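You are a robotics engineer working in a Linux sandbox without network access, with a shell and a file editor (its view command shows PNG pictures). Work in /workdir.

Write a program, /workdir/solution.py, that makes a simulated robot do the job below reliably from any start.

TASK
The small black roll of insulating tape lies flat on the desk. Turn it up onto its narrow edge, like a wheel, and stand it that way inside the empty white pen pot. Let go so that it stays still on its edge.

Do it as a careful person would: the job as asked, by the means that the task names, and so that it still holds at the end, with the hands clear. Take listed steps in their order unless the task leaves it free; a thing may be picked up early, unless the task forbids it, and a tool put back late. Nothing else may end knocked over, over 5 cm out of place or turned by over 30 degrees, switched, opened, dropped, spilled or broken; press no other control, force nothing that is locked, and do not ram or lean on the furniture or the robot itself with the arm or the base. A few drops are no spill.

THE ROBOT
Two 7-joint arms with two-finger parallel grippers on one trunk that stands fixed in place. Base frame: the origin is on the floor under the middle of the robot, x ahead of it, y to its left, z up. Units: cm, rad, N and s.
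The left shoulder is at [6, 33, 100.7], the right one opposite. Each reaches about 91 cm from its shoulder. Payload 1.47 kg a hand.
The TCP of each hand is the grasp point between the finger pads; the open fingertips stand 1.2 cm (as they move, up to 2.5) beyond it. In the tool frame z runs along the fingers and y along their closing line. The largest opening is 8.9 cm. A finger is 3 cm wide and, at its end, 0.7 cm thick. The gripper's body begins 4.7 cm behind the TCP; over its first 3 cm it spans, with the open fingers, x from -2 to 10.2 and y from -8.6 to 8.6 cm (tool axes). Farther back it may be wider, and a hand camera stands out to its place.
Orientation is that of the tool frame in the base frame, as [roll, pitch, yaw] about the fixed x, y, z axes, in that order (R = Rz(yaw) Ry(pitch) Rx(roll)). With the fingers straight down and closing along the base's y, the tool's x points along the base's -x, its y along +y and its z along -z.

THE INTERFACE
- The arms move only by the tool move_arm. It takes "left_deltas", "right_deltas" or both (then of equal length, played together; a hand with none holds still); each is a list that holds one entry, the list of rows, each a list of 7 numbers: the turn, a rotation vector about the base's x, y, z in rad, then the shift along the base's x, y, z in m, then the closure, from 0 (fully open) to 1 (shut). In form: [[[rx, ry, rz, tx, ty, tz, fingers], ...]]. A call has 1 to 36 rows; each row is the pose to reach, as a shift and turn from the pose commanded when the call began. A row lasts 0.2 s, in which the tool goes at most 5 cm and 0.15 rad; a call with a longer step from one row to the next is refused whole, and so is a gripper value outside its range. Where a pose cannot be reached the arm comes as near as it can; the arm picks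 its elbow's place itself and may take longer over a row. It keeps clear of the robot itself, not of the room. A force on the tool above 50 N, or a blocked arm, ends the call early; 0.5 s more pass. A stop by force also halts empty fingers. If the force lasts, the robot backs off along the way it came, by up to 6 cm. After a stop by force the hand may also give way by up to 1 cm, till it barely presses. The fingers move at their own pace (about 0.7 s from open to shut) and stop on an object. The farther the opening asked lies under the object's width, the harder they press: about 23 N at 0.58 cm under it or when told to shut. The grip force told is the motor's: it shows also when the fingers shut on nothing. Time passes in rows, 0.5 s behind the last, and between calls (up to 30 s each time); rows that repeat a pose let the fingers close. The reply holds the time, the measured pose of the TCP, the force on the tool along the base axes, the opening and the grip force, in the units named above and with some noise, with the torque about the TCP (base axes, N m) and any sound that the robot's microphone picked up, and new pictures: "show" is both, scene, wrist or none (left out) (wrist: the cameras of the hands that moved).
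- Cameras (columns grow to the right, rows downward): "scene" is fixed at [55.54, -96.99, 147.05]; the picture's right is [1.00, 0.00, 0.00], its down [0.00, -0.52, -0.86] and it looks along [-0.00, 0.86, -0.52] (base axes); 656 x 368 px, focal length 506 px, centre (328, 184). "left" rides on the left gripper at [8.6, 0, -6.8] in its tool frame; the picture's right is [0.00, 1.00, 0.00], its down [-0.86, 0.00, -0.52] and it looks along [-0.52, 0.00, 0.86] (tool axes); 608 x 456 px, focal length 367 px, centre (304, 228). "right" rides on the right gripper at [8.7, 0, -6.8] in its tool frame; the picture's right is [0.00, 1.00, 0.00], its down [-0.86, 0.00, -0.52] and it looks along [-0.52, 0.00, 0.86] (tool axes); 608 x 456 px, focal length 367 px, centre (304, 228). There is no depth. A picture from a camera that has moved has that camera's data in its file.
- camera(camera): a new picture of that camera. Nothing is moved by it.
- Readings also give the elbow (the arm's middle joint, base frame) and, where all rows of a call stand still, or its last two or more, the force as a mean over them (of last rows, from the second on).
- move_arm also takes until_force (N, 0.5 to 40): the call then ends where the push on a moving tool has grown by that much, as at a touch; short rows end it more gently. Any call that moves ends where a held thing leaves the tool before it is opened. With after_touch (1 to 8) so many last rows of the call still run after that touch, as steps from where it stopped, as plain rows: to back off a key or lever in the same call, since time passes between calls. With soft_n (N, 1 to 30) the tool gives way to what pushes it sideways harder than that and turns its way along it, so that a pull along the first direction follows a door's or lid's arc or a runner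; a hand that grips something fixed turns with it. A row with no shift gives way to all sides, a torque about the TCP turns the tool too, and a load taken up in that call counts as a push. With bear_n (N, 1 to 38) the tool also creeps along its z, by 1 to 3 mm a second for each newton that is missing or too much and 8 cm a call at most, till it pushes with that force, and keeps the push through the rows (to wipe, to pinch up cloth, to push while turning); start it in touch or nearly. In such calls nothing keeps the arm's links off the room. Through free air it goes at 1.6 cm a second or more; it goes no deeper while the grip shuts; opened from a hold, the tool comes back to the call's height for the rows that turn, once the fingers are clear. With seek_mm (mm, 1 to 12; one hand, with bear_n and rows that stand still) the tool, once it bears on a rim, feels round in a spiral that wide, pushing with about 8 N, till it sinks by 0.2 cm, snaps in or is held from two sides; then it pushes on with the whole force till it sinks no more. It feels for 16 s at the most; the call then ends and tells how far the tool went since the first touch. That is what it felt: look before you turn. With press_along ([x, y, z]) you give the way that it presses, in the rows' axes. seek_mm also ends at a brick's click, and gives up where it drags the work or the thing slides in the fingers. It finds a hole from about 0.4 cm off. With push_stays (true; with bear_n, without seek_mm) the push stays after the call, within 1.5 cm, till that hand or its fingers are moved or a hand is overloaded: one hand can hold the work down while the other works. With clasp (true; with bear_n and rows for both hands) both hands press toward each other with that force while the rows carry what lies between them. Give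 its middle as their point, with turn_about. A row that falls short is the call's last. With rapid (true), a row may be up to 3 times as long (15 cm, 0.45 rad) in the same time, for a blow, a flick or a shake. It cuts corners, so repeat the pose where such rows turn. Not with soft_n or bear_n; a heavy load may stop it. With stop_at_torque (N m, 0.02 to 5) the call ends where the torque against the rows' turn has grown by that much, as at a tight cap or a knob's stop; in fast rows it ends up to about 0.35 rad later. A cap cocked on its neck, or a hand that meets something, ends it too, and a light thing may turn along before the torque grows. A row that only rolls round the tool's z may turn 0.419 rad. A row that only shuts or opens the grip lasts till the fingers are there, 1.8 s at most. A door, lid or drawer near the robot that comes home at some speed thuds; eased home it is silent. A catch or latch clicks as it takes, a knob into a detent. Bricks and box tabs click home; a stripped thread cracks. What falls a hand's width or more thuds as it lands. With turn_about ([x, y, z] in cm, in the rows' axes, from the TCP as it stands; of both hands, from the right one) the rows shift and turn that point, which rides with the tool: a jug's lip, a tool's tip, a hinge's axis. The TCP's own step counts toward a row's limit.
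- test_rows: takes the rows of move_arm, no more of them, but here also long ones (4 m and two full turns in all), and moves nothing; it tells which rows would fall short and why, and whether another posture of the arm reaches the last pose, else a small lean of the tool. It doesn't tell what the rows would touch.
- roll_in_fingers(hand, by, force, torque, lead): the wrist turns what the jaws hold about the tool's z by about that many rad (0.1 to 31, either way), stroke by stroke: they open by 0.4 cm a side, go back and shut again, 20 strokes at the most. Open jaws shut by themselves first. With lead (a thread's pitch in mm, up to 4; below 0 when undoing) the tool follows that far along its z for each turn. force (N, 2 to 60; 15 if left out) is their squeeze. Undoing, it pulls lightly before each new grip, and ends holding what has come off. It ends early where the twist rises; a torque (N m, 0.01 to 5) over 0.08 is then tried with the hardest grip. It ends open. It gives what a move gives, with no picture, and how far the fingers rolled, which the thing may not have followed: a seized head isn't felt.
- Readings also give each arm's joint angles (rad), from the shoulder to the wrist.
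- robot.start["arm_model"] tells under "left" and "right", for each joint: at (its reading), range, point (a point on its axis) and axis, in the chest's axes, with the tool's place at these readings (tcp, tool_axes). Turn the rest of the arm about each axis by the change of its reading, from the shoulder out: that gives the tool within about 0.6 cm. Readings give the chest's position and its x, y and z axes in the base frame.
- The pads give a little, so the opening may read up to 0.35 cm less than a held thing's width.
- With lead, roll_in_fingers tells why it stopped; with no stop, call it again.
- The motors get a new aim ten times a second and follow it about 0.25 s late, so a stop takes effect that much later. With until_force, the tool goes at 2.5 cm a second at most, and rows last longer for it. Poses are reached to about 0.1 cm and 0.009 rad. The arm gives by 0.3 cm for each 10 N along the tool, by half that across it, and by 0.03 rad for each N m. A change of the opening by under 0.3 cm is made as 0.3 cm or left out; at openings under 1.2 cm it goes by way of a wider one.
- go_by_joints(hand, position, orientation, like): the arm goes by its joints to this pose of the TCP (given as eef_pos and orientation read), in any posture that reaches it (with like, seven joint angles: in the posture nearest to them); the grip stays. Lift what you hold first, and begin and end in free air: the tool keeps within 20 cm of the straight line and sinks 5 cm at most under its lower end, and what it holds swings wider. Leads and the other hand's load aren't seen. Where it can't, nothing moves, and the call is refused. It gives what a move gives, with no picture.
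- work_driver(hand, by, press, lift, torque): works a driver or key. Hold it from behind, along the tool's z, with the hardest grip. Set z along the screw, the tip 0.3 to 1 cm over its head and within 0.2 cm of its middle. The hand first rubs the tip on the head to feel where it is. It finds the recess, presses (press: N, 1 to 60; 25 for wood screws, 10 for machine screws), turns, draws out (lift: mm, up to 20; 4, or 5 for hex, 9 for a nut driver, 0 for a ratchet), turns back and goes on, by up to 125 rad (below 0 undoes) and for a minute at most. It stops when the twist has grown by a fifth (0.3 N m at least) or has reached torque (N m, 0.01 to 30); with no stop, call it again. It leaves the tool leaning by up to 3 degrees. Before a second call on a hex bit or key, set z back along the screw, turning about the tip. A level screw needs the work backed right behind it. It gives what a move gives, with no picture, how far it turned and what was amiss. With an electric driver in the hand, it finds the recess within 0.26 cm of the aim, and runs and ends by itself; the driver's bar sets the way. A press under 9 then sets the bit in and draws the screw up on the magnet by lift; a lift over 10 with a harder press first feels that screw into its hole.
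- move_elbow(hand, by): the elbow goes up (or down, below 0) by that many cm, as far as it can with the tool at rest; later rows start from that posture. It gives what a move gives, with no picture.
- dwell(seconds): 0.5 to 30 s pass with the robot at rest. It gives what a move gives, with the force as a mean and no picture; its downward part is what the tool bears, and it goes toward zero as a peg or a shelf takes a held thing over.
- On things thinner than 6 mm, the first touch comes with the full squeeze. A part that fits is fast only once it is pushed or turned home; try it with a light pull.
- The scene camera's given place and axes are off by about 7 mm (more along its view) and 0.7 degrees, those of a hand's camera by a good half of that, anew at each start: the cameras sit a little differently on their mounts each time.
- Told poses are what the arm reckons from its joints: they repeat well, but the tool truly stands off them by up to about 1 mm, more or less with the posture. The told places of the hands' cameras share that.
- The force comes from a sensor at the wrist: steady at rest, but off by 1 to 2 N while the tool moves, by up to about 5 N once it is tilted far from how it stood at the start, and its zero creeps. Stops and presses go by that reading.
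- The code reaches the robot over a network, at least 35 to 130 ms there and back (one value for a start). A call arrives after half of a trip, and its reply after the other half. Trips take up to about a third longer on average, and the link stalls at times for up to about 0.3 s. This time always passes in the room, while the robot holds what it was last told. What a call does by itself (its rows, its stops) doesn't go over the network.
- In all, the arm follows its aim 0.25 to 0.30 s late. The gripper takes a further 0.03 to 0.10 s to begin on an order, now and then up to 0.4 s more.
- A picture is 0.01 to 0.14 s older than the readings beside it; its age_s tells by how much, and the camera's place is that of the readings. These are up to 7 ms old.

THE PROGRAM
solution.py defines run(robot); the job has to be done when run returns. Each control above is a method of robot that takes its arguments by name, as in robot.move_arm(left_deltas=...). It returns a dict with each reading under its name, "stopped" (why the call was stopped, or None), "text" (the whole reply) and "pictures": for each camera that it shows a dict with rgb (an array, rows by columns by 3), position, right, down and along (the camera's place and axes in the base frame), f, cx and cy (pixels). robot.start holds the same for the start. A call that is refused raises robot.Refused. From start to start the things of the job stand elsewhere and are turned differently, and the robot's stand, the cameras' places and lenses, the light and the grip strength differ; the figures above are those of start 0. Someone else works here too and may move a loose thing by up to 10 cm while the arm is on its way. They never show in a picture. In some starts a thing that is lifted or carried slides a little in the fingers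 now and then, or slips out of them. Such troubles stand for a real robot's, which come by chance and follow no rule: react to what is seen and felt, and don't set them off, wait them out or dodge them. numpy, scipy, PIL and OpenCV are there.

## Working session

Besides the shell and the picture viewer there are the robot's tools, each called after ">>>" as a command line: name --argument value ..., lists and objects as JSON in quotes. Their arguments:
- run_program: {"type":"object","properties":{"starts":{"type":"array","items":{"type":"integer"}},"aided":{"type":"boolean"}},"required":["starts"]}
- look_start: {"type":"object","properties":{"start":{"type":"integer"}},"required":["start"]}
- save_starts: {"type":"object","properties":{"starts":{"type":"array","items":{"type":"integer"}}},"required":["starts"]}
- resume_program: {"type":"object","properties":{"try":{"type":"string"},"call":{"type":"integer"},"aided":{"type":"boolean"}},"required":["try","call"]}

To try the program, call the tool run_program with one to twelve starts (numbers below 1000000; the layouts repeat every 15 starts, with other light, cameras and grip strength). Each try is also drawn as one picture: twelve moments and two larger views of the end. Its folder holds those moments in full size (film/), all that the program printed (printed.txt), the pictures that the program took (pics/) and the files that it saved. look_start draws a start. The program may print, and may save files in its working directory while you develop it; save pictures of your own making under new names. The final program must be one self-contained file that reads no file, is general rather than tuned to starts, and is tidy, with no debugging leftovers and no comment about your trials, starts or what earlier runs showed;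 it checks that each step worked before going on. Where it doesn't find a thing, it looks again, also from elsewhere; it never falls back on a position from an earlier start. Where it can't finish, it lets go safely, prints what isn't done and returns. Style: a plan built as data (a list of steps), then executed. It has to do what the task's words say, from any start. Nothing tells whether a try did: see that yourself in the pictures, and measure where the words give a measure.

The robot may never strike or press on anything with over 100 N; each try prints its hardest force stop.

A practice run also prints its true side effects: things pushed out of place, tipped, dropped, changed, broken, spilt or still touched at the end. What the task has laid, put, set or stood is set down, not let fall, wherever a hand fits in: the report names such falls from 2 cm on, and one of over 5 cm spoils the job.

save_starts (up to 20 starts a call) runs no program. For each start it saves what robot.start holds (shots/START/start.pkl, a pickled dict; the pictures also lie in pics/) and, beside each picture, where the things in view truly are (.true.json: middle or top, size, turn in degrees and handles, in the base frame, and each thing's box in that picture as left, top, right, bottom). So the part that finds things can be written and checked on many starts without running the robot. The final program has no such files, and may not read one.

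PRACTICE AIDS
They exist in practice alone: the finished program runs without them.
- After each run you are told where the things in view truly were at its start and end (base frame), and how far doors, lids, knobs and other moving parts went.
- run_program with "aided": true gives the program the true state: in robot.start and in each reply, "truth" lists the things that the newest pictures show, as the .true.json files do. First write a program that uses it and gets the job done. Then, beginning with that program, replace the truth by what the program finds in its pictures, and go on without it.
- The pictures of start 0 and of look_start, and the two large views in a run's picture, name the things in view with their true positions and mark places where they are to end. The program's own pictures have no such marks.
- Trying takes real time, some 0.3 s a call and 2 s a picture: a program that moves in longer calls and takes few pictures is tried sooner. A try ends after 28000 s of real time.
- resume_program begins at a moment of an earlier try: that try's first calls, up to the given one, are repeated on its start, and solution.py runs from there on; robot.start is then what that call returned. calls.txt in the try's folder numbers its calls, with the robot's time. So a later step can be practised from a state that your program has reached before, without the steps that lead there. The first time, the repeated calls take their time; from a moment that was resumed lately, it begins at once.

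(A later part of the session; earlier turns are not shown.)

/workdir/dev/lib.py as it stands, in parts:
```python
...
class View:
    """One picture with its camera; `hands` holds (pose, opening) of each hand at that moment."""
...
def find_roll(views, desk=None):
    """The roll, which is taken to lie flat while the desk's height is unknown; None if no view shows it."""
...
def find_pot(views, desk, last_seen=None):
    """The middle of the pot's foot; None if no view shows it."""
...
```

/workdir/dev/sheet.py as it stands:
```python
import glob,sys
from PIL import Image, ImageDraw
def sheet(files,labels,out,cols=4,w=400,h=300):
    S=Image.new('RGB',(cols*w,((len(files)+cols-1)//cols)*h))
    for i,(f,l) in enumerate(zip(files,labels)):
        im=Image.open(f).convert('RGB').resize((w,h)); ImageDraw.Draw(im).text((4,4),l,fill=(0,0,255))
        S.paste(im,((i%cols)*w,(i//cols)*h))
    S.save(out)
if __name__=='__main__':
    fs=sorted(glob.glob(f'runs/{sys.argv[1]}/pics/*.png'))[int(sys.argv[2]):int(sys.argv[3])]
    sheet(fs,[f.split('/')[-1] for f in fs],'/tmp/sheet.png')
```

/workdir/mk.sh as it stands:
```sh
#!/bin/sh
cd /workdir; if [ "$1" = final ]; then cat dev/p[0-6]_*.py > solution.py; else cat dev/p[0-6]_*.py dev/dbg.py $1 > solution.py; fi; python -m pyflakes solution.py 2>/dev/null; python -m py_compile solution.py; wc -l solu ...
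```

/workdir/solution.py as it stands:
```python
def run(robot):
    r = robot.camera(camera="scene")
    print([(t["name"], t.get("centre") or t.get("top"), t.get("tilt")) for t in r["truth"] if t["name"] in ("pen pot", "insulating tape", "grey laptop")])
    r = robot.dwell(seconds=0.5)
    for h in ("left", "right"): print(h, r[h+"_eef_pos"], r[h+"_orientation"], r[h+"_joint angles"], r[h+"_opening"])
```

```bash
cd /workdir && ./mk.sh final && awk 'length>120{print FNR": "length}' solution.py; diff dev/v1_final.py solution.py
```

```text
1516 solution.py
498c498,499
<     roll, share = max((fit_roll(guess, views, spread) for guess in (held, slid)), key=lambda fit: fit[1])
---
>     tilted = [Roll(held.centre, turn([0, 1, 0], tilt) @ held.axis) for tilt in range(-60, 61, 20) if not by_faces]
>     roll, share = max((fit_roll(guess, views, spread) for guess in [held, slid] + tilted), key=lambda fit: fit[1])
659c660,661
<             front = np.vstack([front, held.centre + (ROLL_RADIUS + 0.5) * spokes(held.axis, 12)])
---
>             rim = held.centre + (ROLL_RADIUS + 0.3) * spokes(held.axis, 12)
>             front = np.vstack([front, rim + ROLL_WIDTH / 2 * held.axis, rim - ROLL_WIDTH / 2 * held.axis])
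748a751,759
> def choose_lift_off(room, pot, arm, grasp, opening, roll):
>     """The pose, at the grasp or beside it, from which the roll rises clear of anything that may overhang it."""
>     shifts = np.vstack([np.zeros(3)] + [length * spokes(UP, 16) for length in (1, 2, 3)])
>     poses = stacked([shifted(grasp, shift + 0.4 * UP) for shift in shifts])
>     merit = rate(room.including(pot_gap, pot), arm, [poses, raised(poses, HOVER)], opening, to_tool(grasp, roll))
>     headroom = room.gap(roll.centre + shifts + HOVER / 2 * UP) - ROLL_RADIUS
>     return best(poses, 0.3 * merit + 3 * np.minimum(headroom, 2.5) - norm(shifts))
> 
> 
761c772,773
<     merit = np.minimum(bare[-1], 10) - 0.3 * pulls[:, 0] - 0.3 * norm(pulls)
---
>     headroom = room.gap(roll.centre + pulls + HOVER / 2 * UP)
>     merit = np.minimum(bare[-1], 10) + np.minimum(headroom, 7) - 0.3 * pulls[:, 0] - 0.3 * norm(pulls)
842,843c854,855
<     R, height = (leaning(0, 15), ROLL_RADIUS) if by_faces else (levelling(held), ROLL_WIDTH / 2)
<     poses = stacked([placing(spot + height * UP, held, turn(UP, heading) @ R)
---
>     lean, height = (15, ROLL_RADIUS) if by_faces else (np.clip(lean_of(levelling(held)), 0, 50), ROLL_WIDTH / 2)
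>     poses = stacked([placing(spot + height * UP, held, leaning(heading, lean))
1316a1329,1331
>         clear = choose_lift_off(self.room, self.pot, self.arms[hand], rig.pose(hand), rig.opening(hand), self.roll)
>         self.way_out = (hand, raised(clear.pose, HOVER))
>         rig.straight(hand, clear.pose, step=0.5)
```

>>> run_program --starts '[1063,2008,2023,2038]' --aided false

```text
start 1063: the program ran to its end; ended at 186 s after 99 calls; force stops 0; side effects: none; picture: runs/026_start1063/film.png
truly, at the start (base frame, cm): insulating tape middle [79.4, 1.2, 76.9], turned -127.0 degrees; pen pot top [67.6, 4.8, 76.4], turned -107.0 degrees; pen pot middle [67.6, 4.8, 80.9], turned -107.0 degrees
truly, at the end (base frame, cm): insulating tape middle [67.8, 4.7, 79.4], turned -20.0 degrees; pen pot middle [67.6, 4.8, 80.9], turned -107.0 degrees; fineliner pen middle [82.1, 13.2, 84.7], turned 143.0 degrees; fineliner pen middle [81.6, 11.4, 84.4], turned 179.0 degrees; fineliner pen middle [83.6, 14.3, 85.0], turned 107.0 degrees; fineliner pen middle [82.1, 9.7, 84.1], turned -145.0 degrees; fineliner pen middle [85.4, 14.1, 84.1], turned 71.0 degrees; grey laptop lid middle [87.1, -25.6, 83.5], turned to -0.0 degrees (shut 0.0, open 100.0); fineliner pen middle [83.5, 8.5, 85.0], turned -109.0 degrees; fineliner pen middle [86.9, 13.1, 84.4], turned 35.0 degrees; fineliner pen middle [85.3, 8.6, 84.1], turned -73.0 degrees; grey laptop middle [88.8, -25.7, 82.7], turned -92.0 degrees; fineliner pen middle [87.5, 11.3, 84.7], turned -1.0 degrees; fineliner pen middle [86.9, 9.6, 85.0], turned -37.0 degrees; pen cup middle [84.5, 11.4, 80.7], turned -90.0 degrees; headset middle [88.1, 32.9, 78.1], turned -80.0 degrees
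truly, parts that move: grey laptop lid turns from 0 (shut) to 100 (open) degrees: -0 at the start, -0 to -0 on the way, -0 at the end; keyboard number pad three key slides from 0 (shut) to 2 (open) mm: -0 at the start, -0 to -0 on the way, -0 at the end; keyboard plus key slides from 0 (shut) to 2 (open) mm: -0 at the start, -0 to -0 on the way, -0 at the end; keyboard number pad six key slides from 0 (shut) to 2 (open) mm: -0 at the start, -0 to -0 on the way, -0 at the end; keyboard number pad two key slides from 0 (shut) to 2 (open) mm: -0 at the start, -0 to -0 on the way, -0 at the end; keyboard number pad zero key slides from 0 (shut) to 2 (open) mm: -0 at the start, -0 to -0 on the way, -0 at the end; keyboard minus key slides from 0 (shut) to 2 (open) mm: -0 at the start, -0 to -0 on the way, -0 at the end
Done: the roll stands on its edge in the pot.

start 2008: the program ran to its end; ended at 186 s after 101 calls; force stops 0; side effects: none; picture: runs/026_start2008/film.png
truly, at the start (base frame, cm): insulating tape middle [79.4, 1.2, 76.9], turned -127.0 degrees; pen pot top [67.6, 4.8, 76.4], turned -107.0 degrees; pen pot middle [67.6, 4.8, 80.9], turned -107.0 degrees; fineliner pen middle [82.1, 13.2, 84.7], turned 143.0 degrees; fineliner pen middle [81.6, 11.4, 84.4], turned 179.0 degrees; fineliner pen middle [83.6, 14.3, 85.0], turned 107.0 degrees; fineliner pen middle [82.1, 9.7, 84.1], turned -145.0 degrees; fineliner pen middle [83.5, 8.5, 85.0], turned -109.0 degrees; fineliner pen middle [85.4, 14.1, 84.1], turned 71.0 degrees
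truly, at the end (base frame, cm): insulating tape middle [67.8, 4.7, 79.4], turned -20.0 degrees; pen pot middle [67.6, 4.8, 80.9], turned -107.0 degrees; fineliner pen middle [82.1, 13.2, 84.7], turned 143.0 degrees; fineliner pen middle [81.6, 11.4, 84.4], turned 179.0 degrees; fineliner pen middle [83.6, 14.3, 85.0], turned 107.0 degrees; fineliner pen middle [82.1, 9.7, 84.1], turned -145.0 degrees; fineliner pen middle [85.4, 14.1, 84.1], turned 71.0 degrees; fineliner pen middle [83.5, 8.5, 85.0], turned -109.0 degrees; grey laptop lid middle [87.1, -25.6, 83.5], turned to -0.0 degrees (shut 0.0, open 100.0); fineliner pen middle [86.9, 13.1, 84.4], turned 35.0 degrees; fineliner pen middle [85.3, 8.6, 84.1], turned -73.0 degrees; grey laptop middle [88.8, -25.7, 82.7], turned -92.0 degrees; fineliner pen middle [87.5, 11.3, 84.7], turned -1.0 degrees; fineliner pen middle [86.9, 9.6, 85.0], turned -37.0 degrees; pen cup middle [84.5, 11.4, 80.7], turned -90.0 degrees; headset middle [88.1, 32.9, 78.1], turned -80.0 degrees
truly, parts that move: grey laptop lid turns from 0 (shut) to 100 (open) degrees: -0 at the start, -0 to -0 on the way, -0 at the end; keyboard number pad three key slides from 0 (shut) to 2 (open) mm: -0 at the start, -0 to -0 on the way, -0 at the end; keyboard plus key slides from 0 (shut) to 2 (open) mm: -0 at the start, -0 to -0 on the way, -0 at the end; keyboard number pad six key slides from 0 (shut) to 2 (open) mm: -0 at the start, -0 to -0 on the way, -0 at the end; keyboard number pad two key slides from 0 (shut) to 2 (open) mm: -0 at the start, -0 to -0 on the way, -0 at the end; keyboard number pad zero key slides from 0 (shut) to 2 (open) mm: -0 at the start, -0 to -0 on the way, -0 at the end; keyboard minus key slides from 0 (shut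) to 2 (open) mm: -0 at the start, -0 to -0 on the way, -0 at the end
Done: the roll stands on its edge in the pot.

start 2023: the program ran to its end; ended at 187 s after 99 calls; force stops 0; side effects: none; picture: runs/026_start2023/film.png
truly, at the start (base frame, cm): insulating tape middle [79.4, 1.2, 76.9], turned -127.0 degrees; pen pot middle [67.6, 4.8, 80.9], turned -107.0 degrees; fineliner pen middle [81.6, 11.4, 84.4], turned 179.0 degrees; fineliner pen middle [82.1, 13.2, 84.7], turned 143.0 degrees
truly, at the end (base frame, cm): insulating tape middle [68.0, 4.6, 79.4], turned -20.0 degrees; pen pot middle [67.6, 4.8, 80.9], turned -107.0 degrees; fineliner pen middle [82.1, 13.2, 84.7], turned 143.0 degrees; fineliner pen middle [81.6, 11.4, 84.4], turned 179.0 degrees; fineliner pen middle [83.6, 14.3, 85.0], turned 107.0 degrees; fineliner pen middle [82.1, 9.7, 84.1], turned -145.0 degrees; fineliner pen middle [85.4, 14.1, 84.1], turned 71.0 degrees; fineliner pen middle [83.5, 8.5, 85.0], turned -109.0 degrees; grey laptop lid middle [87.1, -25.6, 83.5], turned to -0.0 degrees (shut 0.0, open 100.0); fineliner pen middle [86.9, 13.1, 84.4], turned 35.0 degrees; fineliner pen middle [85.3, 8.6, 84.1], turned -73.0 degrees; grey laptop middle [88.8, -25.7, 82.7], turned -92.0 degrees; fineliner pen middle [87.5, 11.3, 84.7], turned -1.0 degrees; fineliner pen middle [86.9, 9.6, 85.0], turned -37.0 degrees; pen cup middle [84.5, 11.4, 80.7], turned -90.0 degrees; laptop stand middle [87.8, -25.6, 80.9], turned -92.0 degrees
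truly, parts that move: grey laptop lid turns from 0 (shut) to 100 (open) degrees: -0 at the start, -0 to -0 on the way, -0 at the end; keyboard number pad six key slides from 0 (shut) to 2 (open) mm: -0 at the start, -0 to -0 on the way, -0 at the end; keyboard number pad three key slides from 0 (shut) to 2 (open) mm: -0 at the start, -0 to -0 on the way, -0 at the end
Done: the roll stands on its edge in the pot.

start 2038: the program ran to its end; ended at 191 s after 99 calls; force stops 0; side effects: none; picture: runs/026_start2038/film.png
truly, at the start (base frame, cm): insulating tape middle [79.4, 1.2, 76.9], turned -127.0 degrees; pen pot top [67.6, 4.8, 76.4], turned -107.0 degrees; pen pot middle [67.6, 4.8, 80.9], turned -107.0 degrees; grey laptop lid middle [87.1, -25.6, 83.5], turned to -0.0 degrees (shut 0.0, open 100.0); grey laptop middle [88.8, -25.7, 82.7], turned -92.0 degrees; laptop stand middle [87.8, -25.6, 80.9], turned -92.0 degrees
truly, at the end (base frame, cm): insulating tape middle [67.7, 4.7, 79.5], turned -20.0 degrees; pen pot middle [67.6, 4.8, 80.9], turned -107.0 degrees; fineliner pen middle [82.1, 13.2, 84.7], turned 143.0 degrees; fineliner pen middle [81.6, 11.4, 84.4], turned 179.0 degrees; fineliner pen middle [83.6, 14.3, 85.0], turned 107.0 degrees; fineliner pen middle [82.1, 9.7, 84.1], turned -145.0 degrees; fineliner pen middle [85.4, 14.1, 84.1], turned 71.0 degrees; grey laptop lid middle [87.1, -25.6, 83.5], turned to -0.0 degrees (shut 0.0, open 100.0); fineliner pen middle [83.5, 8.5, 85.0], turned -109.0 degrees; fineliner pen middle [86.9, 13.1, 84.4], turned 35.0 degrees; fineliner pen middle [85.3, 8.6, 84.1], turned -73.0 degrees; grey laptop middle [88.8, -25.7, 82.7], turned -92.0 degrees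; fineliner pen middle [87.5, 11.3, 84.7], turned -1.0 degrees; fineliner pen middle [86.9, 9.6, 85.0], turned -37.0 degrees; pen cup middle [84.5, 11.4, 80.7], turned -90.0 degrees; headset middle [88.1, 32.9, 78.1], turned -80.0 degrees
truly, parts that move: grey laptop lid turns from 0 (shut) to 100 (open) degrees: -0 at the start, -0 to -0 on the way, -0 at the end; keyboard number pad three key slides from 0 (shut) to 2 (open) mm: -0 at the start, -0 to -0 on the way, -0 at the end; keyboard plus key slides from 0 (shut) to 2 (open) mm: -0 at the start, -0 to -0 on the way, -0 at the end; keyboard number pad six key slides from 0 (shut) to 2 (open) mm: -0 at the start, -0 to -0 on the way, -0 at the end; keyboard number pad two key slides from 0 (shut) to 2 (open) mm: -0 at the start, -0 to -0 on the way, -0 at the end; keyboard number pad zero key slides from 0 (shut) to 2 (open) mm: -0 at the start, -0 to -0 on the way, -0 at the end; keyboard minus key slides from 0 (shut) to 2 (open) mm: -0 at the start, -0 to -0 on the way, -0 at the end
Done: the roll stands on its edge in the pot.
```

>>> run_program --starts '[300000,300001,300002,300003,300004,300005,300006,300007,300008,300009,300010,300011]' --aided false

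```text
start 300000: the program ran to its end; ended at 242 s after 139 calls; force stops 0; side effects: none; picture: runs/027_start300000/film.png
truly, at the start (base frame, cm): insulating tape middle [65.0, -20.9, 76.9], turned 104.0 degrees; pen pot top [72.9, 14.1, 76.4], turned 39.0 degrees; pen pot middle [72.9, 14.1, 80.9], turned 39.0 degrees; wardrobe tall door middle [27.0, -100.8, 120.6], turned to 0.0 degrees (shut 0.0, open 100.0)
truly, at the end (base frame, cm): insulating tape middle [73.1, 14.0, 79.4], turned 170.0 degrees; pen pot middle [72.9, 14.1, 80.9], turned 39.0 degrees; fineliner pen middle [83.5, -1.5, 85.0], turned -109.0 degrees; fineliner pen middle [82.1, -0.3, 84.1], turned -145.0 degrees; fineliner pen middle [81.6, 1.4, 84.4], turned 179.0 degrees; grey laptop lid middle [87.1, -35.6, 83.5], turned to -0.0 degrees (shut 0.0, open 100.0); headset middle [88.1, 22.9, 78.1], turned -80.0 degrees; fineliner pen middle [85.3, -1.4, 84.1], turned -73.0 degrees; fineliner pen middle [82.1, 3.2, 84.7], turned 143.0 degrees; grey laptop middle [88.8, -35.7, 82.7], turned -92.0 degrees; fineliner pen middle [86.9, -0.4, 85.0], turned -37.0 degrees; fineliner pen middle [83.6, 4.3, 85.0], turned 107.0 degrees; fineliner pen middle [87.5, 1.3, 84.7], turned -1.0 degrees; fineliner pen middle [85.4, 4.1, 84.1], turned 71.0 degrees; pen cup middle [84.5, 1.4, 80.7], turned -90.0 degrees; fineliner pen middle [86.9, 3.1, 84.4], turned 35.0 degrees
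truly, parts that move: wardrobe tall door turns from 0 (shut) to 100 (open) degrees: 0 at the start, 0 to 0 on the way, 0 at the end; grey laptop lid turns from 0 (shut) to 100 (open) degrees: -0 at the start, -0 to -0 on the way, -0 at the end; keyboard number pad three key slides from 0 (shut) to 2 (open) mm: -0 at the start, -0 to -0 on the way, -0 at the end; keyboard number pad six key slides from 0 (shut) to 2 (open) mm: -0 at the start, -0 to -0 on the way, -0 at the end; keyboard plus key slides from 0 (shut) to 2 (open) mm: -0 at the start, -0 to -0 on the way, -0 at the end; keyboard minus key slides from 0 (shut) to 2 (open) mm: -0 at the start, -0 to -0 on the way, -0 at the end; keyboard number pad zero key slides from 0 (shut) to 2 (open) mm: -0 at the start, -0 to -0 on the way, -0 at the end; keyboard number pad two key slides from 0 (shut) to 2 (open) mm: -0 at the start, -0 to -0 on the way, -0 at the end
Could not pick the roll up: the roll is no longer under the hand.
Could not tip the roll toward the other hand: the right hand was stopped: stopped in row 7 (right hand): the held thing left the tool; the commanded pose is now the measured one.
Done: the roll stands on its edge in the pot.

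start 300001: the program ran to its end; ended at 173 s after 100 calls; force stops 0; side effects: none; picture: runs/027_start300001/film.png
truly, at the start (base frame, cm): insulating tape middle [62.6, -17.7, 76.9], turned 38.0 degrees; pen pot top [62.5, 11.9, 76.4], turned 70.0 degrees; pen pot middle [62.5, 11.9, 80.9], turned 70.0 degrees; grey laptop lid middle [87.1, -35.6, 83.5], turned to -0.0 degrees (shut 0.0, open 100.0); grey laptop middle [88.8, -35.7, 82.7], turned -92.0 degrees; laptop stand middle [87.8, -35.6, 80.9], turned -92.0 degrees; fineliner pen middle [83.5, -1.5, 85.0], turned -109.0 degrees; fineliner pen middle [82.1, -0.3, 84.1], turned -145.0 degrees; fineliner pen middle [81.6, 1.4, 84.4], turned 179.0 degrees; fineliner pen middle [85.3, -1.4, 84.1], turned -73.0 degrees; fineliner pen middle [82.1, 3.2, 84.7], turned 143.0 degrees; fineliner pen middle [86.9, -0.4, 85.0], turned -37.0 degrees; fineliner pen middle [83.6, 4.3, 85.0], turned 107.0 degrees; fineliner pen middle [87.5, 1.3, 84.7], turned -1.0 degrees; pen cup middle [84.5, 1.4, 80.7], turned -90.0 degrees; fineliner pen middle [85.4, 4.1, 84.1], turned 71.0 degrees
truly, at the end (base frame, cm): insulating tape middle [62.8, 11.7, 79.4], turned -21.0 degrees; pen pot top [62.5, 11.9, 76.4], turned 70.0 degrees; pen pot middle [62.5, 11.9, 80.9], turned 70.0 degrees; grey laptop lid middle [87.1, -35.6, 83.5], turned to -0.0 degrees (shut 0.0, open 100.0); headset middle [88.1, 22.9, 78.1], turned -80.0 degrees; fineliner pen middle [82.1, 3.2, 84.7], turned 143.0 degrees; fineliner pen middle [83.6, 4.3, 85.0], turned 107.0 degrees; grey laptop middle [88.8, -35.7, 82.7], turned -92.0 degrees; fineliner pen middle [81.6, 1.4, 84.4], turned 179.0 degrees; fineliner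 pen middle [83.5, -1.5, 85.0], turned -109.0 degrees; fineliner pen middle [82.1, -0.3, 84.1], turned -145.0 degrees; fineliner pen middle [85.4, 4.1, 84.1], turned 71.0 degrees; laptop stand middle [87.8, -35.6, 80.9], turned -92.0 degrees; fineliner pen middle [85.3, -1.4, 84.1], turned -73.0 degrees
truly, parts that move: grey laptop lid turns from 0 (shut) to 100 (open) degrees: -0 at the start, -0 to -0 on the way, -0 at the end; keyboard number pad three key slides from 0 (shut) to 2 (open) mm: -0 at the start, -0 to -0 on the way, -0 at the end; keyboard number pad zero key slides from 0 (shut) to 2 (open) mm: -0 at the start, -0 to -0 on the way, -0 at the end; keyboard number pad six key slides from 0 (shut) to 2 (open) mm: -0 at the start, -0 to -0 on the way, -0 at the end; keyboard plus key slides from 0 (shut) to 2 (open) mm: -0 at the start, -0 to -0 on the way, -0 at the end; keyboard minus key slides from 0 (shut) to 2 (open) mm: -0 at the start, -0 to -0 on the way, -0 at the end; keyboard number pad nine key slides from 0 (shut) to 2 (open) mm: -0 at the start, -0 to -0 on the way, -0 at the end; keyboard number pad eight key slides from 0 (shut) to 2 (open) mm: -0 at the start, -0 to -0 on the way, -0 at the end
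Could not pick the roll up: the roll has moved.
Done: the roll stands on its edge in the pot.

start 300002: the program ran to its end; ended at 182 s after 98 calls; force stops 0; side effects: none; picture: runs/027_start300002/film.png
truly, at the start (base frame, cm): insulating tape middle [61.7, -11.1, 76.9], turned 54.0 degrees; pen pot top [58.7, -0.3, 76.4], turned -19.0 degrees; pen pot middle [58.7, -0.3, 80.9], turned -19.0 degrees; fineliner pen middle [81.6, 6.4, 84.4], turned 179.0 degrees; fineliner pen middle [82.1, 8.2, 84.7], turned 143.0 degrees; fineliner pen middle [82.1, 4.7, 84.1], turned -145.0 degrees; fineliner pen middle [83.6, 9.3, 85.0], turned 107.0 degrees; fineliner pen middle [83.5, 3.5, 85.0], turned -109.0 degrees; fineliner pen middle [85.4, 9.1, 84.1], turned 71.0 degrees
truly, at the end (base frame, cm): insulating tape middle [58.9, -0.2, 79.4], turned 21.0 degrees; pen pot top [58.7, -0.3, 76.4], turned -19.0 degrees; pen pot middle [58.7, -0.3, 80.9], turned -19.0 degrees; fineliner pen middle [82.1, 8.2, 84.7], turned 143.0 degrees; fineliner pen middle [81.6, 6.4, 84.4], turned 179.0 degrees; fineliner pen middle [83.6, 9.3, 85.0], turned 107.0 degrees; fineliner pen middle [82.1, 4.7, 84.1], turned -145.0 degrees; fineliner pen middle [83.5, 3.5, 85.0], turned -109.0 degrees; fineliner pen middle [85.4, 9.1, 84.1], turned 71.0 degrees; grey laptop lid middle [87.1, -30.6, 83.5], turned to -0.0 degrees (shut 0.0, open 100.0); fineliner pen middle [86.9, 8.1, 84.4], turned 35.0 degrees; fineliner pen middle [85.3, 3.6, 84.1], turned -73.0 degrees; grey laptop middle [88.8, -30.7, 82.7], turned -92.0 degrees; fineliner pen middle [86.9, 4.6, 85.0], turned -37.0 degrees; fineliner pen middle [87.5, 6.3, 84.7], turned -1.0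 degrees; pen cup middle [84.5, 6.4, 80.7], turned -90.0 degrees
truly, parts that move: grey laptop lid turns from 0 (shut) to 100 (open) degrees: -0 at the start, -0 to -0 on the way, -0 at the end; keyboard number pad three key slides from 0 (shut) to 2 (open) mm: -0 at the start, -0 to -0 on the way, -0 at the end; keyboard number pad zero key slides from 0 (shut) to 2 (open) mm: -0 at the start, -0 to -0 on the way, -0 at the end; keyboard number pad two key slides from 0 (shut) to 2 (open) mm: -0 at the start, -0 to -0 on the way, -0 at the end; keyboard number pad six key slides from 0 (shut) to 2 (open) mm: -0 at the start, -0 to -0 on the way, -0 at the end; keyboard number pad one key slides from 0 (shut) to 2 (open) mm: -0 at the start, -0 to -0 on the way, -0 at the end
Could not pick the roll up: the roll is no longer under the hand.
Done: the roll stands on its edge in the pot.

start 300003: the program ran to its end; ended at 123 s after 67 calls; force stops 0; side effects: none; picture: runs/027_start300003/film.png
truly, at the start (base frame, cm): insulating tape middle [79.4, -1.9, 76.9], turned 138.0 degrees; pen pot top [64.7, -6.0, 76.4], turned -90.0 degrees; pen pot middle [64.7, -6.0, 80.9], turned -90.0 degrees
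truly, at the end (base frame, cm): insulating tape middle [64.7, -5.9, 79.4], turned -160.0 degrees; pen pot top [64.7, -6.0, 76.4], turned -90.0 degrees; fineliner pen middle [87.1, 13.2, 84.7], turned 143.0 degrees; fineliner pen middle [86.6, 11.4, 84.4], turned 179.0 degrees; fineliner pen middle [88.6, 14.3, 85.0], turned 107.0 degrees; pen pot middle [64.7, -6.0, 80.9], turned -90.0 degrees; fineliner pen middle [87.1, 9.8, 84.1], turned -145.0 degrees; fineliner pen middle [88.5, 8.6, 85.0], turned -109.0 degrees; fineliner pen middle [90.4, 14.1, 84.1], turned 71.0 degrees; grey laptop lid middle [92.1, -25.6, 83.5], turned to -0.0 degrees (shut 0.0, open 100.0); fineliner pen middle [91.9, 13.1, 84.4], turned 35.0 degrees; fineliner pen middle [90.3, 8.7, 84.1], turned -73.0 degrees; fineliner pen middle [91.9, 9.6, 85.0], turned -37.0 degrees; fineliner pen middle [92.5, 11.4, 84.7], turned -1.0 degrees; pen cup middle [89.5, 11.4, 80.7], turned -90.0 degrees; grey laptop middle [93.8, -25.7, 82.7], turned -92.0 degrees
truly, parts that move: grey laptop lid turns from 0 (shut) to 100 (open) degrees: -0 at the start, -0 to -0 on the way, -0 at the end
Done: the roll stands on its edge in the pot.

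start 300004: the program ran to its end; ended at 118 s after 66 calls; force stops 0; side effects: none; picture: runs/027_start300004/film.png
truly, at the start (base frame, cm): insulating tape middle [71.8, -6.4, 76.9], turned 118.0 degrees; pen pot top [63.7, 22.3, 76.4], turned 104.0 degrees; pen pot middle [63.7, 22.3, 80.9], turned 104.0 degrees; fineliner pen middle [82.1, 8.2, 84.7], turned 143.0 degrees; fineliner pen middle [81.6, 6.4, 84.4], turned 179.0 degrees; fineliner pen middle [83.6, 9.3, 85.0], turned 107.0 degrees; fineliner pen middle [82.1, 4.7, 84.1], turned -145.0 degrees; fineliner pen middle [85.4, 9.1, 84.1], turned 71.0 degrees; fineliner pen middle [83.5, 3.5, 85.0], turned -109.0 degrees; headset middle [88.1, 27.9, 78.1], turned -80.0 degrees; keyboard plus key middle [82.9, 39.5, 77.8], slid to -0.0 (shut 0.0, open 0.2); fineliner pen middle [86.9, 8.1, 84.4], turned 35.0 degrees; keyboard down arrow key middle [77.0, 49.7, 77.8], slid to -0.0 (shut 0.0, open 0.2); keyboard number pad nine key middle [82.8, 41.4, 77.8], slid to -0.0 (shut 0.0, open 0.2); fineliner pen middle [85.3, 3.6, 84.1], turned -73.0 degrees; pen cup middle [84.5, 6.4, 80.7], turned -90.0 degrees
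truly, at the end (base frame, cm): insulating tape middle [63.4, 22.4, 79.4], turned 170.0 degrees; pen pot top [63.7, 22.3, 76.4], turned 104.0 degrees; pen pot middle [63.7, 22.3, 80.9], turned 104.0 degrees; grey laptop lid middle [87.1, -30.6, 83.5], turned to -0.0 degrees (shut 0.0, open 100.0); grey laptop middle [88.8, -30.7, 82.7], turned -92.0 degrees; fineliner pen middle [82.1, 8.2, 84.7], turned 143.0 degrees; fineliner pen middle [83.6, 9.3, 85.0], turned 107.0 degrees; fineliner pen middle [83.5, 3.5, 85.0], turned -109.0 degrees; fineliner pen middle [81.6, 6.4, 84.4], turned 179.0 degrees; fineliner pen middle [82.1, 4.7, 84.1], turned -145.0 degrees; fineliner pen middle [85.4, 9.1, 84.1], turned 71.0 degrees; laptop stand middle [87.8, -30.6, 80.9], turned -92.0 degrees; fineliner pen middle [85.3, 3.6, 84.1], turned -73.0 degrees; fineliner pen middle [86.9, 8.1, 84.4], turned 35.0 degrees; fineliner pen middle [86.9, 4.6, 85.0], turned -37.0 degrees; laptop charging plug middle [98.1, -16.2, 88.2], turned -92.0 degrees
truly, parts that move: keyboard plus key slides from 0 (shut) to 2 (open) mm: -0 at the start, -0 to -0 on the way, -0 at the end; keyboard down arrow key slides from 0 (shut) to 2 (open) mm: -0 at the start, -0 to -0 on the way, -0 at the end; keyboard number pad nine key slides from 0 (shut) to 2 (open) mm: -0 at the start, -0 to -0 on the way, -0 at the end; grey laptop lid turns from 0 (shut) to 100 (open) degrees: -0 at the start, -0 to -0 on the way, -0 at the end; keyboard number pad three key slides from 0 (shut) to 2 (open) mm: -0 at the start, -0 to -0 on the way, -0 at the end; keyboard number pad zero key slides from 0 (shut) to 2 (open) mm: -0 at the start, -0 to -0 on the way, -0 at the end; keyboard number pad two key slides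 from 0 (shut) to 2 (open) mm: -0 at the start, -0 to -0 on the way, -0 at the end; keyboard forward arrow key slides from 0 (shut) to 2 (open) mm: -0 at the start, -0 to -0 on the way, -0 at the end
Done: the roll stands on its edge in the pot.

start 300005: the program ran to its end; ended at 178 s after 100 calls; force stops 0; side effects: none; picture: runs/027_start300005/film.png
truly, at the start (base frame, cm): insulating tape middle [59.2, -11.5, 76.9], turned 84.0 degrees; pen pot top [69.3, 14.6, 76.4], turned -3.0 degrees; pen pot middle [69.3, 14.6, 80.9], turned -3.0 degrees; fineliner pen middle [81.6, 11.4, 84.4], turned 179.0 degrees; fineliner pen middle [82.1, 13.2, 84.7], turned 143.0 degrees; fineliner pen middle [82.1, 9.7, 84.1], turned -145.0 degrees; fineliner pen middle [83.6, 14.3, 85.0], turned 107.0 degrees; fineliner pen middle [83.5, 8.5, 85.0], turned -109.0 degrees; grey laptop lid middle [87.1, -25.6, 83.5], turned to -0.0 degrees (shut 0.0, open 100.0)
truly, at the end (base frame, cm): insulating tape middle [69.0, 14.6, 79.4], turned 170.0 degrees; pen pot top [69.3, 14.6, 76.4], turned -3.0 degrees; pen pot middle [69.3, 14.6, 80.9], turned -3.0 degrees; fineliner pen middle [82.1, 13.2, 84.7], turned 143.0 degrees; fineliner pen middle [83.6, 14.3, 85.0], turned 107.0 degrees; fineliner pen middle [81.6, 11.4, 84.4], turned 179.0 degrees; grey laptop lid middle [87.1, -25.6, 83.5], turned to -0.0 degrees (shut 0.0, open 100.0); fineliner pen middle [82.1, 9.7, 84.1], turned -145.0 degrees; fineliner pen middle [85.4, 14.1, 84.1], turned 71.0 degrees; keyboard number pad zero key middle [77.1, 49.1, 77.8], slid to -0.0 (shut 0.0, open 0.2); grey laptop middle [88.8, -25.7, 82.7], turned -92.0 degrees; fineliner pen middle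 [83.5, 8.5, 85.0], turned -109.0 degrees; headset middle [88.1, 32.9, 78.1], turned -80.0 degrees; fineliner pen middle [86.9, 13.1, 84.4], turned 35.0 degrees; fineliner pen middle [87.5, 11.3, 84.7], turned -1.0 degrees; fineliner pen middle [85.3, 8.6, 84.1], turned -73.0 degrees
truly, parts that move: grey laptop lid turns from 0 (shut) to 100 (open) degrees: -0 at the start, -0 to -0 on the way, -0 at the end; keyboard number pad zero key slides from 0 (shut) to 2 (open) mm: -0 at the start, -0 to -0 on the way, -0 at the end; keyboard minus key slides from 0 (shut) to 2 (open) mm: -0 at the start, -0 to -0 on the way, -0 at the end; keyboard star key slides from 0 (shut) to 2 (open) mm: -0 at the start, -0 to -0 on the way, -0 at the end; keyboard slash key slides from 0 (shut) to 2 (open) mm: -0 at the start, -0 to -0 on the way, -0 at the end; keyboard num key slides from 0 (shut) to 2 (open) mm: -0 at the start, -0 to -0 on the way, -0 at the end; keyboard number pad three key slides from 0 (shut) to 2 (open) mm: -0 at the start, -0 to -0 on the way, -0 at the end; keyboard number pad two key slides from 0 (shut) to 2 (open) mm: -0 at the start, -0 to -0 on the way, -0 at the end
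Could not pick the roll up: the roll has moved.
Done: the roll stands on its edge in the pot.

start 300006: the program ran to its end; ended at 117 s after 66 calls; force stops 0; side effects: none; picture: runs/027_start300006/film.png
truly, at the start (base frame, cm): insulating tape middle [82.8, -3.8, 76.9], turned 29.0 degrees; pen pot top [78.0, 13.6, 76.4], turned -157.0 degrees
truly, at the end (base frame, cm): insulating tape middle [78.2, 13.5, 79.4], turned 170.0 degrees; pen pot middle [78.0, 13.6, 80.9], turned -157.0 degrees; grey laptop lid middle [97.1, -30.6, 83.5], turned to -0.0 degrees (shut 0.0, open 100.0); fineliner pen middle [92.1, 8.2, 84.7], turned 143.0 degrees; headset middle [98.1, 27.9, 78.1], turned -80.0 degrees; fineliner pen middle [93.6, 9.3, 85.0], turned 107.0 degrees; fineliner pen middle [91.6, 6.4, 84.4], turned 179.0 degrees; grey laptop middle [98.8, -30.7, 82.7], turned -92.0 degrees; fineliner pen middle [93.5, 3.5, 85.0], turned -109.0 degrees; fineliner pen middle [92.1, 4.7, 84.1], turned -145.0 degrees; fineliner pen middle [95.4, 9.1, 84.1], turned 71.0 degrees
truly, parts that move: keyboard number pad three key slides from 0 (shut) to 2 (open) mm: -0 at the start, -0 to -0 on the way, -0 at the end; grey laptop lid turns from 0 (shut) to 100 (open) degrees: -0 at the start, -0 to -0 on the way, -0 at the end; keyboard number pad zero key slides from 0 (shut) to 2 (open) mm: -0 at the start, -0 to -0 on the way, -0 at the end; keyboard number pad two key slides from 0 (shut) to 2 (open) mm: -0 at the start, -0 to -0 on the way, -0 at the end; keyboard number pad six key slides from 0 (shut) to 2 (open) mm: -0 at the start, -0 to -0 on the way, -0 at the end; keyboard number pad one key slides from 0 (shut) to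 2 (open) mm: -0 at the start, -0 to -0 on the way, -0 at the end; keyboard plus key slides from 0 (shut) to 2 (open) mm: -0 at the start, -0 to -0 on the way, -0 at the end; keyboard number pad five key slides from 0 (shut) to 2 (open) mm: -0 at the start, -0 to -0 on the way, -0 at the end
Done: the roll stands on its edge in the pot.

start 300007: the program ran to its end; ended at 390 s after 211 calls; force stops 0; side effects: none; picture: runs/027_start300007/film.png
truly, at the start (base frame, cm): insulating tape middle [66.1, -0.3, 76.9], turned 174.0 degrees; pen pot top [76.7, -10.9, 76.4], turned -166.0 degrees; pen pot middle [76.7, -10.9, 80.9], turned -166.0 degrees
truly, at the end (base frame, cm): insulating tape middle [76.8, -10.8, 79.4], turned 179.0 degrees; pen pot top [77.0, -10.8, 76.4], turned -165.0 degrees; fineliner pen middle [82.1, 3.2, 84.7], turned 143.0 degrees; grey laptop lid middle [87.1, -35.6, 83.5], turned to -0.0 degrees (shut 0.0, open 100.0); fineliner pen middle [83.6, 4.3, 85.0], turned 107.0 degrees; fineliner pen middle [81.6, 1.4, 84.4], turned 179.0 degrees; fineliner pen middle [85.4, 4.1, 84.1], turned 71.0 degrees; grey laptop middle [88.8, -35.7, 82.7], turned -92.0 degrees; fineliner pen middle [82.1, -0.3, 84.1], turned -145.0 degrees; pen pot middle [77.0, -10.8, 80.9], turned -165.0 degrees; headset middle [88.1, 22.9, 78.1], turned -80.0 degrees; fineliner pen middle [83.5, -1.5, 85.0], turned -109.0 degrees; fineliner pen middle [86.9, 3.1, 84.4], turned 35.0 degrees; laptop stand middle [87.8, -35.6, 80.9], turned -92.0 degrees; fineliner pen middle [87.5, 1.3, 84.7], turned -1.0 degrees; fineliner pen middle [85.3, -1.4, 84.1], turned -73.0 degrees
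truly, parts that move: grey laptop lid turns from 0 (shut) to 100 (open) degrees: -0 at the start, -0 to -0 on the way, -0 at the end; keyboard number pad three key slides from 0 (shut) to 2 (open) mm: -0 at the start, -0 to -0 on the way, -0 at the end; keyboard number pad zero key slides from 0 (shut) to 2 (open) mm: -0 at the start, -0 to -0 on the way, -0 at the end; keyboard number pad two key slides from 0 (shut) to 2 (open) mm: -0 at the start, -0 to -0 on the way, -0 at the end; keyboard number pad six key slides from 0 (shut) to 2 (open) mm: -0 at the start, -0 to -0 on the way, -0 at the end; keyboard number pad one key slides from 0 (shut) to 2 (open) mm: -0 at the start, -0 to -0 on the way, -0 at the end; keyboard plus key slides from 0 (shut) to 2 (open) mm: -0 at the start, -0 to -0 on the way, -0 at the end; keyboard number pad five key slides from 0 (shut) to 2 (open) mm: -0 at the start, -0 to -0 on the way, -0 at the end
Could not take the roll by its faces: the right hand was stopped: stopped in row 8 (right hand): the held thing left the tool; the commanded pose is now the measured one.
Could not pick the roll up: the left hand was stopped: stopped in row 6 (left hand): the held thing left the tool; the commanded pose is now the measured one.
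Could not pick the roll up: the left hand was stopped: stopped in row 9 (left hand): the held thing left the tool; the commanded pose is now the measured one.
Done: the roll stands on its edge in the pot.

start 300008: the program ran to its end; ended at 205 s after 118 calls; force stops 0; side effects: none; picture: runs/027_start300008/film.png
truly, at the start (base frame, cm): insulating tape middle [71.8, 6.3, 76.9], turned -130.0 degrees; pen pot top [73.3, 18.8, 76.4], turned 148.0 degrees; pen pot middle [73.3, 18.8, 80.9], turned 148.0 degrees
truly, at the end (base frame, cm): insulating tape middle [73.2, 18.7, 79.4], turned 170.0 degrees; pen pot top [73.3, 18.8, 76.4], turned 148.0 degrees; pen pot middle [73.3, 18.8, 80.9], turned 148.0 degrees; fineliner pen middle [87.1, 13.2, 84.7], turned 143.0 degrees; grey laptop lid middle [92.1, -25.6, 83.5], turned to -0.0 degrees (shut 0.0, open 100.0); fineliner pen middle [88.6, 14.3, 85.0], turned 107.0 degrees; fineliner pen middle [86.6, 11.4, 84.4], turned 179.0 degrees; fineliner pen middle [87.1, 9.7, 84.1], turned -145.0 degrees; grey laptop middle [93.8, -25.7, 82.7], turned -92.0 degrees; fineliner pen middle [90.4, 14.1, 84.1], turned 71.0 degrees; fineliner pen middle [88.5, 8.5, 85.0], turned -109.0 degrees; fineliner pen middle [91.9, 13.1, 84.4], turned 35.0 degrees; laptop stand middle [92.8, -25.6, 80.9], turned -92.0 degrees; fineliner pen middle [92.5, 11.3, 84.7], turned -1.0 degrees; fineliner pen middle [90.3, 8.6, 84.1], turned -73.0 degrees; fineliner pen middle [91.9, 9.6, 85.0], turned -37.0 degrees
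truly, parts that move: keyboard number pad three key slides from 0 (shut) to 2 (open) mm: -0 at the start, -0 to -0 on the way, -0 at the end; grey laptop lid turns from 0 (shut) to 100 (open) degrees: -0 at the start, -0 to -0 on the way, -0 at the end; keyboard number pad zero key slides from 0 (shut) to 2 (open) mm: -0 at the start, -0 to -0 on the way, -0 at the end; keyboard number pad two key slides from 0 (shut) to 2 (open) mm: -0 at the start, -0 to -0 on the way, -0 at the end; keyboard number pad six key slides from 0 (shut) to 2 (open) mm: -0 at the start, -0 to -0 on the way, -0 at the end; keyboard plus key slides from 0 (shut) to 2 (open) mm: -0 at the start, -0 to -0 on the way, -0 at the end; keyboard number pad one key slides from 0 (shut) to 2 (open) mm: -0 at the start, -0 to -0 on the way, -0 at the end; keyboard number pad five key slides from 0 (shut) to 2 (open) mm: -0 at the start, -0 to -0 on the way, -0 at the end
Could not take the roll by its faces: the left hand was stopped: stopped in row 8 (left hand): the held thing left the tool; the commanded pose is now the measured one.
Done: the roll stands on its edge in the pot.

start 300009: the program ran to its end; ended at 115 s after 63 calls; force stops 0; side effects: none; picture: runs/027_start300009/film.png
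truly, at the start (base frame, cm): insulating tape middle [78.9, -5.1, 76.9], turned 93.0 degrees; pen pot top [75.2, 5.1, 76.4], turned -22.0 degrees; grey laptop lid middle [97.1, -25.6, 83.5], turned to -0.0 degrees (shut 0.0, open 100.0); pen pot middle [75.2, 5.1, 80.9], turned -22.0 degrees; grey laptop middle [98.8, -25.7, 82.7], turned -92.0 degrees; mouse pad middle [82.8, -57.8, 76.2], turned -98.0 degrees; laptop stand middle [97.8, -25.6, 80.9], turned -92.0 degrees
truly, at the end (base frame, cm): insulating tape middle [74.8, 5.2, 79.4], turned 161.0 degrees; pen pot top [75.2, 5.1, 76.4], turned -22.0 degrees; pen pot middle [75.2, 5.1, 80.9], turned -22.0 degrees; fineliner pen middle [92.1, 13.2, 84.7], turned 143.0 degrees; fineliner pen middle [91.6, 11.4, 84.4], turned 179.0 degrees; fineliner pen middle [93.6, 14.3, 85.0], turned 107.0 degrees; fineliner pen middle [92.1, 9.7, 84.1], turned -145.0 degrees; grey laptop lid middle [97.1, -25.6, 83.5], turned to -0.0 degrees (shut 0.0, open 100.0); fineliner pen middle [95.4, 14.1, 84.1], turned 71.0 degrees; fineliner pen middle [93.5, 8.5, 85.0], turned -109.0 degrees; fineliner pen middle [96.9, 13.1, 84.4], turned 35.0 degrees; fineliner pen middle [95.3, 8.6, 84.1], turned -73.0 degrees; keyboard number pad three key middle [89.0, 46.3, 77.8], slid to -0.0 (shut 0.0, open 0.2); fineliner pen middle [97.5, 11.3, 84.7], turned -1.0 degrees; keyboard number pad zero key middle [87.1, 49.1, 77.8], slid to -0.0 (shut 0.0, open 0.2); fineliner pen middle [96.9, 9.6, 85.0], turned -37.0 degrees
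truly, parts that move: grey laptop lid turns from 0 (shut) to 100 (open) degrees: -0 at the start, -0 to -0 on the way, -0 at the end; keyboard number pad three key slides from 0 (shut) to 2 (open) mm: -0 at the start, -0 to -0 on the way, -0 at the end; keyboard number pad zero key slides from 0 (shut) to 2 (open) mm: -0 at the start, -0 to -0 on the way, -0 at the end
Done: the roll stands on its edge in the pot.

start 300010: the program ran to its end; ended at 214 s after 112 calls; force stops 0; side effects: none; picture: runs/027_start300010/film.png
truly, at the start (base frame, cm): insulating tape middle [63.9, -10.8, 76.9], turned -39.0 degrees; pen pot top [77.7, 12.8, 76.4], turned 127.0 degrees
truly, at the end (base frame, cm): insulating tape middle [77.4, 12.7, 79.5], turned 10.0 degrees; pen pot top [77.7, 12.8, 76.4], turned 127.0 degrees; pen pot middle [77.7, 12.8, 80.9], turned 127.0 degrees; fineliner pen middle [87.1, 13.2, 84.7], turned 143.0 degrees; fineliner pen middle [86.6, 11.4, 84.4], turned 179.0 degrees; fineliner pen middle [88.6, 14.3, 85.0], turned 107.0 degrees; fineliner pen middle [87.1, 9.7, 84.1], turned -145.0 degrees; grey laptop lid middle [92.1, -25.6, 83.5], turned to -0.0 degrees (shut 0.0, open 100.0); fineliner pen middle [90.4, 14.1, 84.1], turned 71.0 degrees; fineliner pen middle [88.5, 8.5, 85.0], turned -109.0 degrees; fineliner pen middle [91.9, 13.1, 84.4], turned 35.0 degrees; grey laptop middle [93.8, -25.7, 82.7], turned -92.0 degrees; fineliner pen middle [90.3, 8.6, 84.1], turned -73.0 degrees; headset middle [93.1, 32.9, 78.1], turned -80.0 degrees; fineliner pen middle [92.5, 11.3, 84.7], turned -1.0 degrees; fineliner pen middle [91.9, 9.6, 85.0], turned -37.0 degrees
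truly, parts that move: grey laptop lid turns from 0 (shut) to 100 (open) degrees: -0 at the start, -0 to -0 on the way, -0 at the end; keyboard minus key slides from 0 (shut) to 2 (open) mm: -0 at the start, -0 to -0 on the way, -0 at the end; keyboard number pad three key slides from 0 (shut) to 2 (open) mm: -0 at the start, -0 to -0 on the way, -0 at the end
Could not pick the roll up: the right hand was stopped: stopped in row 11 (right hand): the held thing left the tool; the commanded pose is now the measured one.
Done: the roll stands on its edge in the pot.

start 300011: the program ran to its end; ended at 136 s after 72 calls; force stops 0; side effects: none; picture: runs/027_start300011/film.png
truly, at the start (base frame, cm): insulating tape middle [73.8, -7.4, 76.9], turned 99.0 degrees; pen pot top [63.8, 16.6, 76.4], turned 3.0 degrees; pen pot middle [63.8, 16.6, 80.9], turned 3.0 degrees; keyboard number pad zero key middle [77.1, 44.1, 77.8], slid to -0.0 (shut 0.0, open 0.2); keyboard number pad three key middle [79.0, 41.3, 77.8], slid to -0.0 (shut 0.0, open 0.2); keyboard number pad two key middle [79.0, 43.2, 77.8], slid to -0.0 (shut 0.0, open 0.2); fineliner pen middle [82.1, 8.2, 84.7], turned 143.0 degrees; fineliner pen middle [81.6, 6.4, 84.4], turned 179.0 degrees; fineliner pen middle [83.6, 9.3, 85.0], turned 107.0 degrees; keyboard number pad six key middle [80.9, 41.4, 77.8], slid to -0.0 (shut 0.0, open 0.2)
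truly, at the end (base frame, cm): insulating tape middle [63.3, 16.8, 79.4], turned 170.0 degrees; pen pot top [63.8, 16.6, 76.4], turned 3.0 degrees; pen pot middle [63.8, 16.6, 80.9], turned 3.0 degrees; grey laptop lid middle [87.1, -30.6, 83.5], turned to -0.0 degrees (shut 0.0, open 100.0); fineliner pen middle [82.1, 8.2, 84.7], turned 143.0 degrees; grey laptop middle [88.8, -30.7, 82.7], turned -92.0 degrees; fineliner pen middle [83.6, 9.3, 85.0], turned 107.0 degrees; fineliner pen middle [81.6, 6.4, 84.4], turned 179.0 degrees; fineliner pen middle [85.4, 9.1, 84.1], turned 71.0 degrees; laptop stand middle [87.8, -30.6, 80.9], turned -92.0 degrees; fineliner pen middle [83.5, 3.5, 85.0], turned -109.0 degrees; fineliner pen middle [82.1, 4.7, 84.1], turned -145.0 degrees; fineliner pen middle [86.9, 8.1, 84.4], turned 35.0 degrees; fineliner pen middle [85.3, 3.6, 84.1], turned -73.0 degrees; fineliner pen middle [87.5, 6.3, 84.7], turned -1.0 degrees; laptop charging plug middle [98.1, -16.2, 88.2], turned -92.0 degrees
truly, parts that move: keyboard number pad zero key slides from 0 (shut) to 2 (open) mm: -0 at the start, -0 to -0 on the way, -0 at the end; keyboard number pad three key slides from 0 (shut) to 2 (open) mm: -0 at the start, -0 to -0 on the way, -0 at the end; keyboard number pad two key slides from 0 (shut) to 2 (open) mm: -0 at the start, -0 to -0 on the way, -0 at the end; keyboard number pad six key slides from 0 (shut) to 2 (open) mm: -0 at the start, -0 to -0 on the way, -0 at the end; grey laptop lid turns from 0 (shut) to 100 (open) degrees: -0 at the start, -0 to -0 on the way, -0 at the end; keyboard number pad one key slides from 0 (shut) to 2 (open) mm: -0 at the start, -0 to -0 on the way, -0 at the end; keyboard forward arrow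 key slides from 0 (shut) to 2 (open) mm: -0 at the start, -0 to -0 on the way, -0 at the end; keyboard number pad five key slides from 0 (shut) to 2 (open) mm: -0 at the start, -0 to -0 on the way, -0 at the end
Done: the roll stands on its edge in the pot.
```

```bash
cd /workdir && cat > /tmp/b.py <<'E'
import sys,glob,json; sys.path[:0]=['/workdir','/workdir/dev']
from solution import *
from sheet import sheet
from PIL import Image
np.set_printoptions(precision=2,suppress=True)
ds=sorted(glob.glob('runs/026_*')+glob.glob('runs/027_*'))
fs=[sorted(glob.glob(d+'/pics/*.png'))[-1] for d in ds]
sheet(fs,[f.split('/')[1] for f in fs],'/tmp/last.png',w=320,h=240)
def load(f):
    j=json.load(open(f[:-4]+'.json')); j['rgb']=np.array(Image.open(f).convert('RGB'))
    return View(f.split('_')[-1][:-4],j,{})
for f in sorted(glob.glob('runs/027_start300007/pics/*right.png'))[1:]:
    v=load(f); p=find_pot([v],76.,np.array([76.7,-10.9,76])); r=find_roll([v],76.)
    print(f.split('/')[-1],p,r and r.centre)
E
python /tmp/b.py; for d in runs/026_* runs/027_*; do cmp -s $d/solution.py solution.py || echo differs $d; echo -n "$(basename $d):$(grep -c 'left the tool' $d/printed.txt) "; done; echo; for d in runs/021_* runs/022_*; do echo -n "$(basename $d):$(grep -c 'left the tool' $d/printed.txt) "; done
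```

```text
005_right.png [ 77.04 -11.15  75.81] None
009_right.png [ 77.   -10.97  75.79] [66.56 -0.2  76.36]
017_right.png [ 77.03 -10.65  75.87] [66.55  0.21 76.53]
029_right.png [ 77.03 -10.65  75.87] None
044_right.png [ 77.04 -10.49  75.81] None
066_right.png [ 77.06 -10.73  75.87] [65.17 -9.51 76.46]
080_right.png [ 77.07 -11.11  75.8 ] [ 65.26 -10.1   76.51]
090_right.png [ 77.   -10.68  75.87] [65.16 -9.53 76.52]
114_right.png [ 77.32 -11.3   75.98] [ 72.31 -18.02  76.34]
119_right.png [ 77.37 -11.04  75.8 ] [ 72.23 -17.96  76.42]
132_right.png [ 77.27 -10.61  75.53] [ 72.12 -17.63  76.44]
147_right.png [ 77.32 -10.85  75.79] [ 63.94 -18.03  76.43]
153_right.png [ 77.36 -10.56  75.87] [ 63.89 -17.64  76.51]
159_right.png [ 77.27 -10.42  75.95] [ 63.8  -17.49  76.55]
182_right.png [ 77.39 -11.02  75.81] [ 64.5  -18.45  76.54]
186_right.png [ 77.34 -11.26  75.96] None
195_right.png [ 77.26 -10.42  75.95] [ 64.27 -17.69  76.55]
206_right.png [ 77.26 -10.43  75.95] None
216_right.png None None
230_right.png [ 77.25 -10.86  75.91] None
233_right.png [ 77.25 -10.87  75.49] None
243_right.png [ 77.33 -10.91  75.54] None
245_right.png [ 77.33 -10.89  75.53] None
026_start1063:0 026_start2008:0 026_start2023:0 026_start2038:0 027_start300000:1 027_start300001:0 027_start300002:0 027_start300003:0 027_start300004:0 027_start300005:0 027_start300006:0 027_start300007:3 027_start300008:1 027_start300009:0 027_start300010:1 027_start300011:0 
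021_start49:0 021_start50:0 021_start51:0 021_start52:0 021_start53:1 021_start54:0 021_start55:0 021_start56:6 021_start57:0 021_start58:0 021_start59:0 021_start60:1 022_start1061:0 022_start1062:3 022_start1063:0 022_start1064:0 022_start1065:0 022_start1066:1 022_start1067:3 022_start1068:0 022_start1069:0 022_start1070:0 022_start1071:0 022_start1072:1 
```

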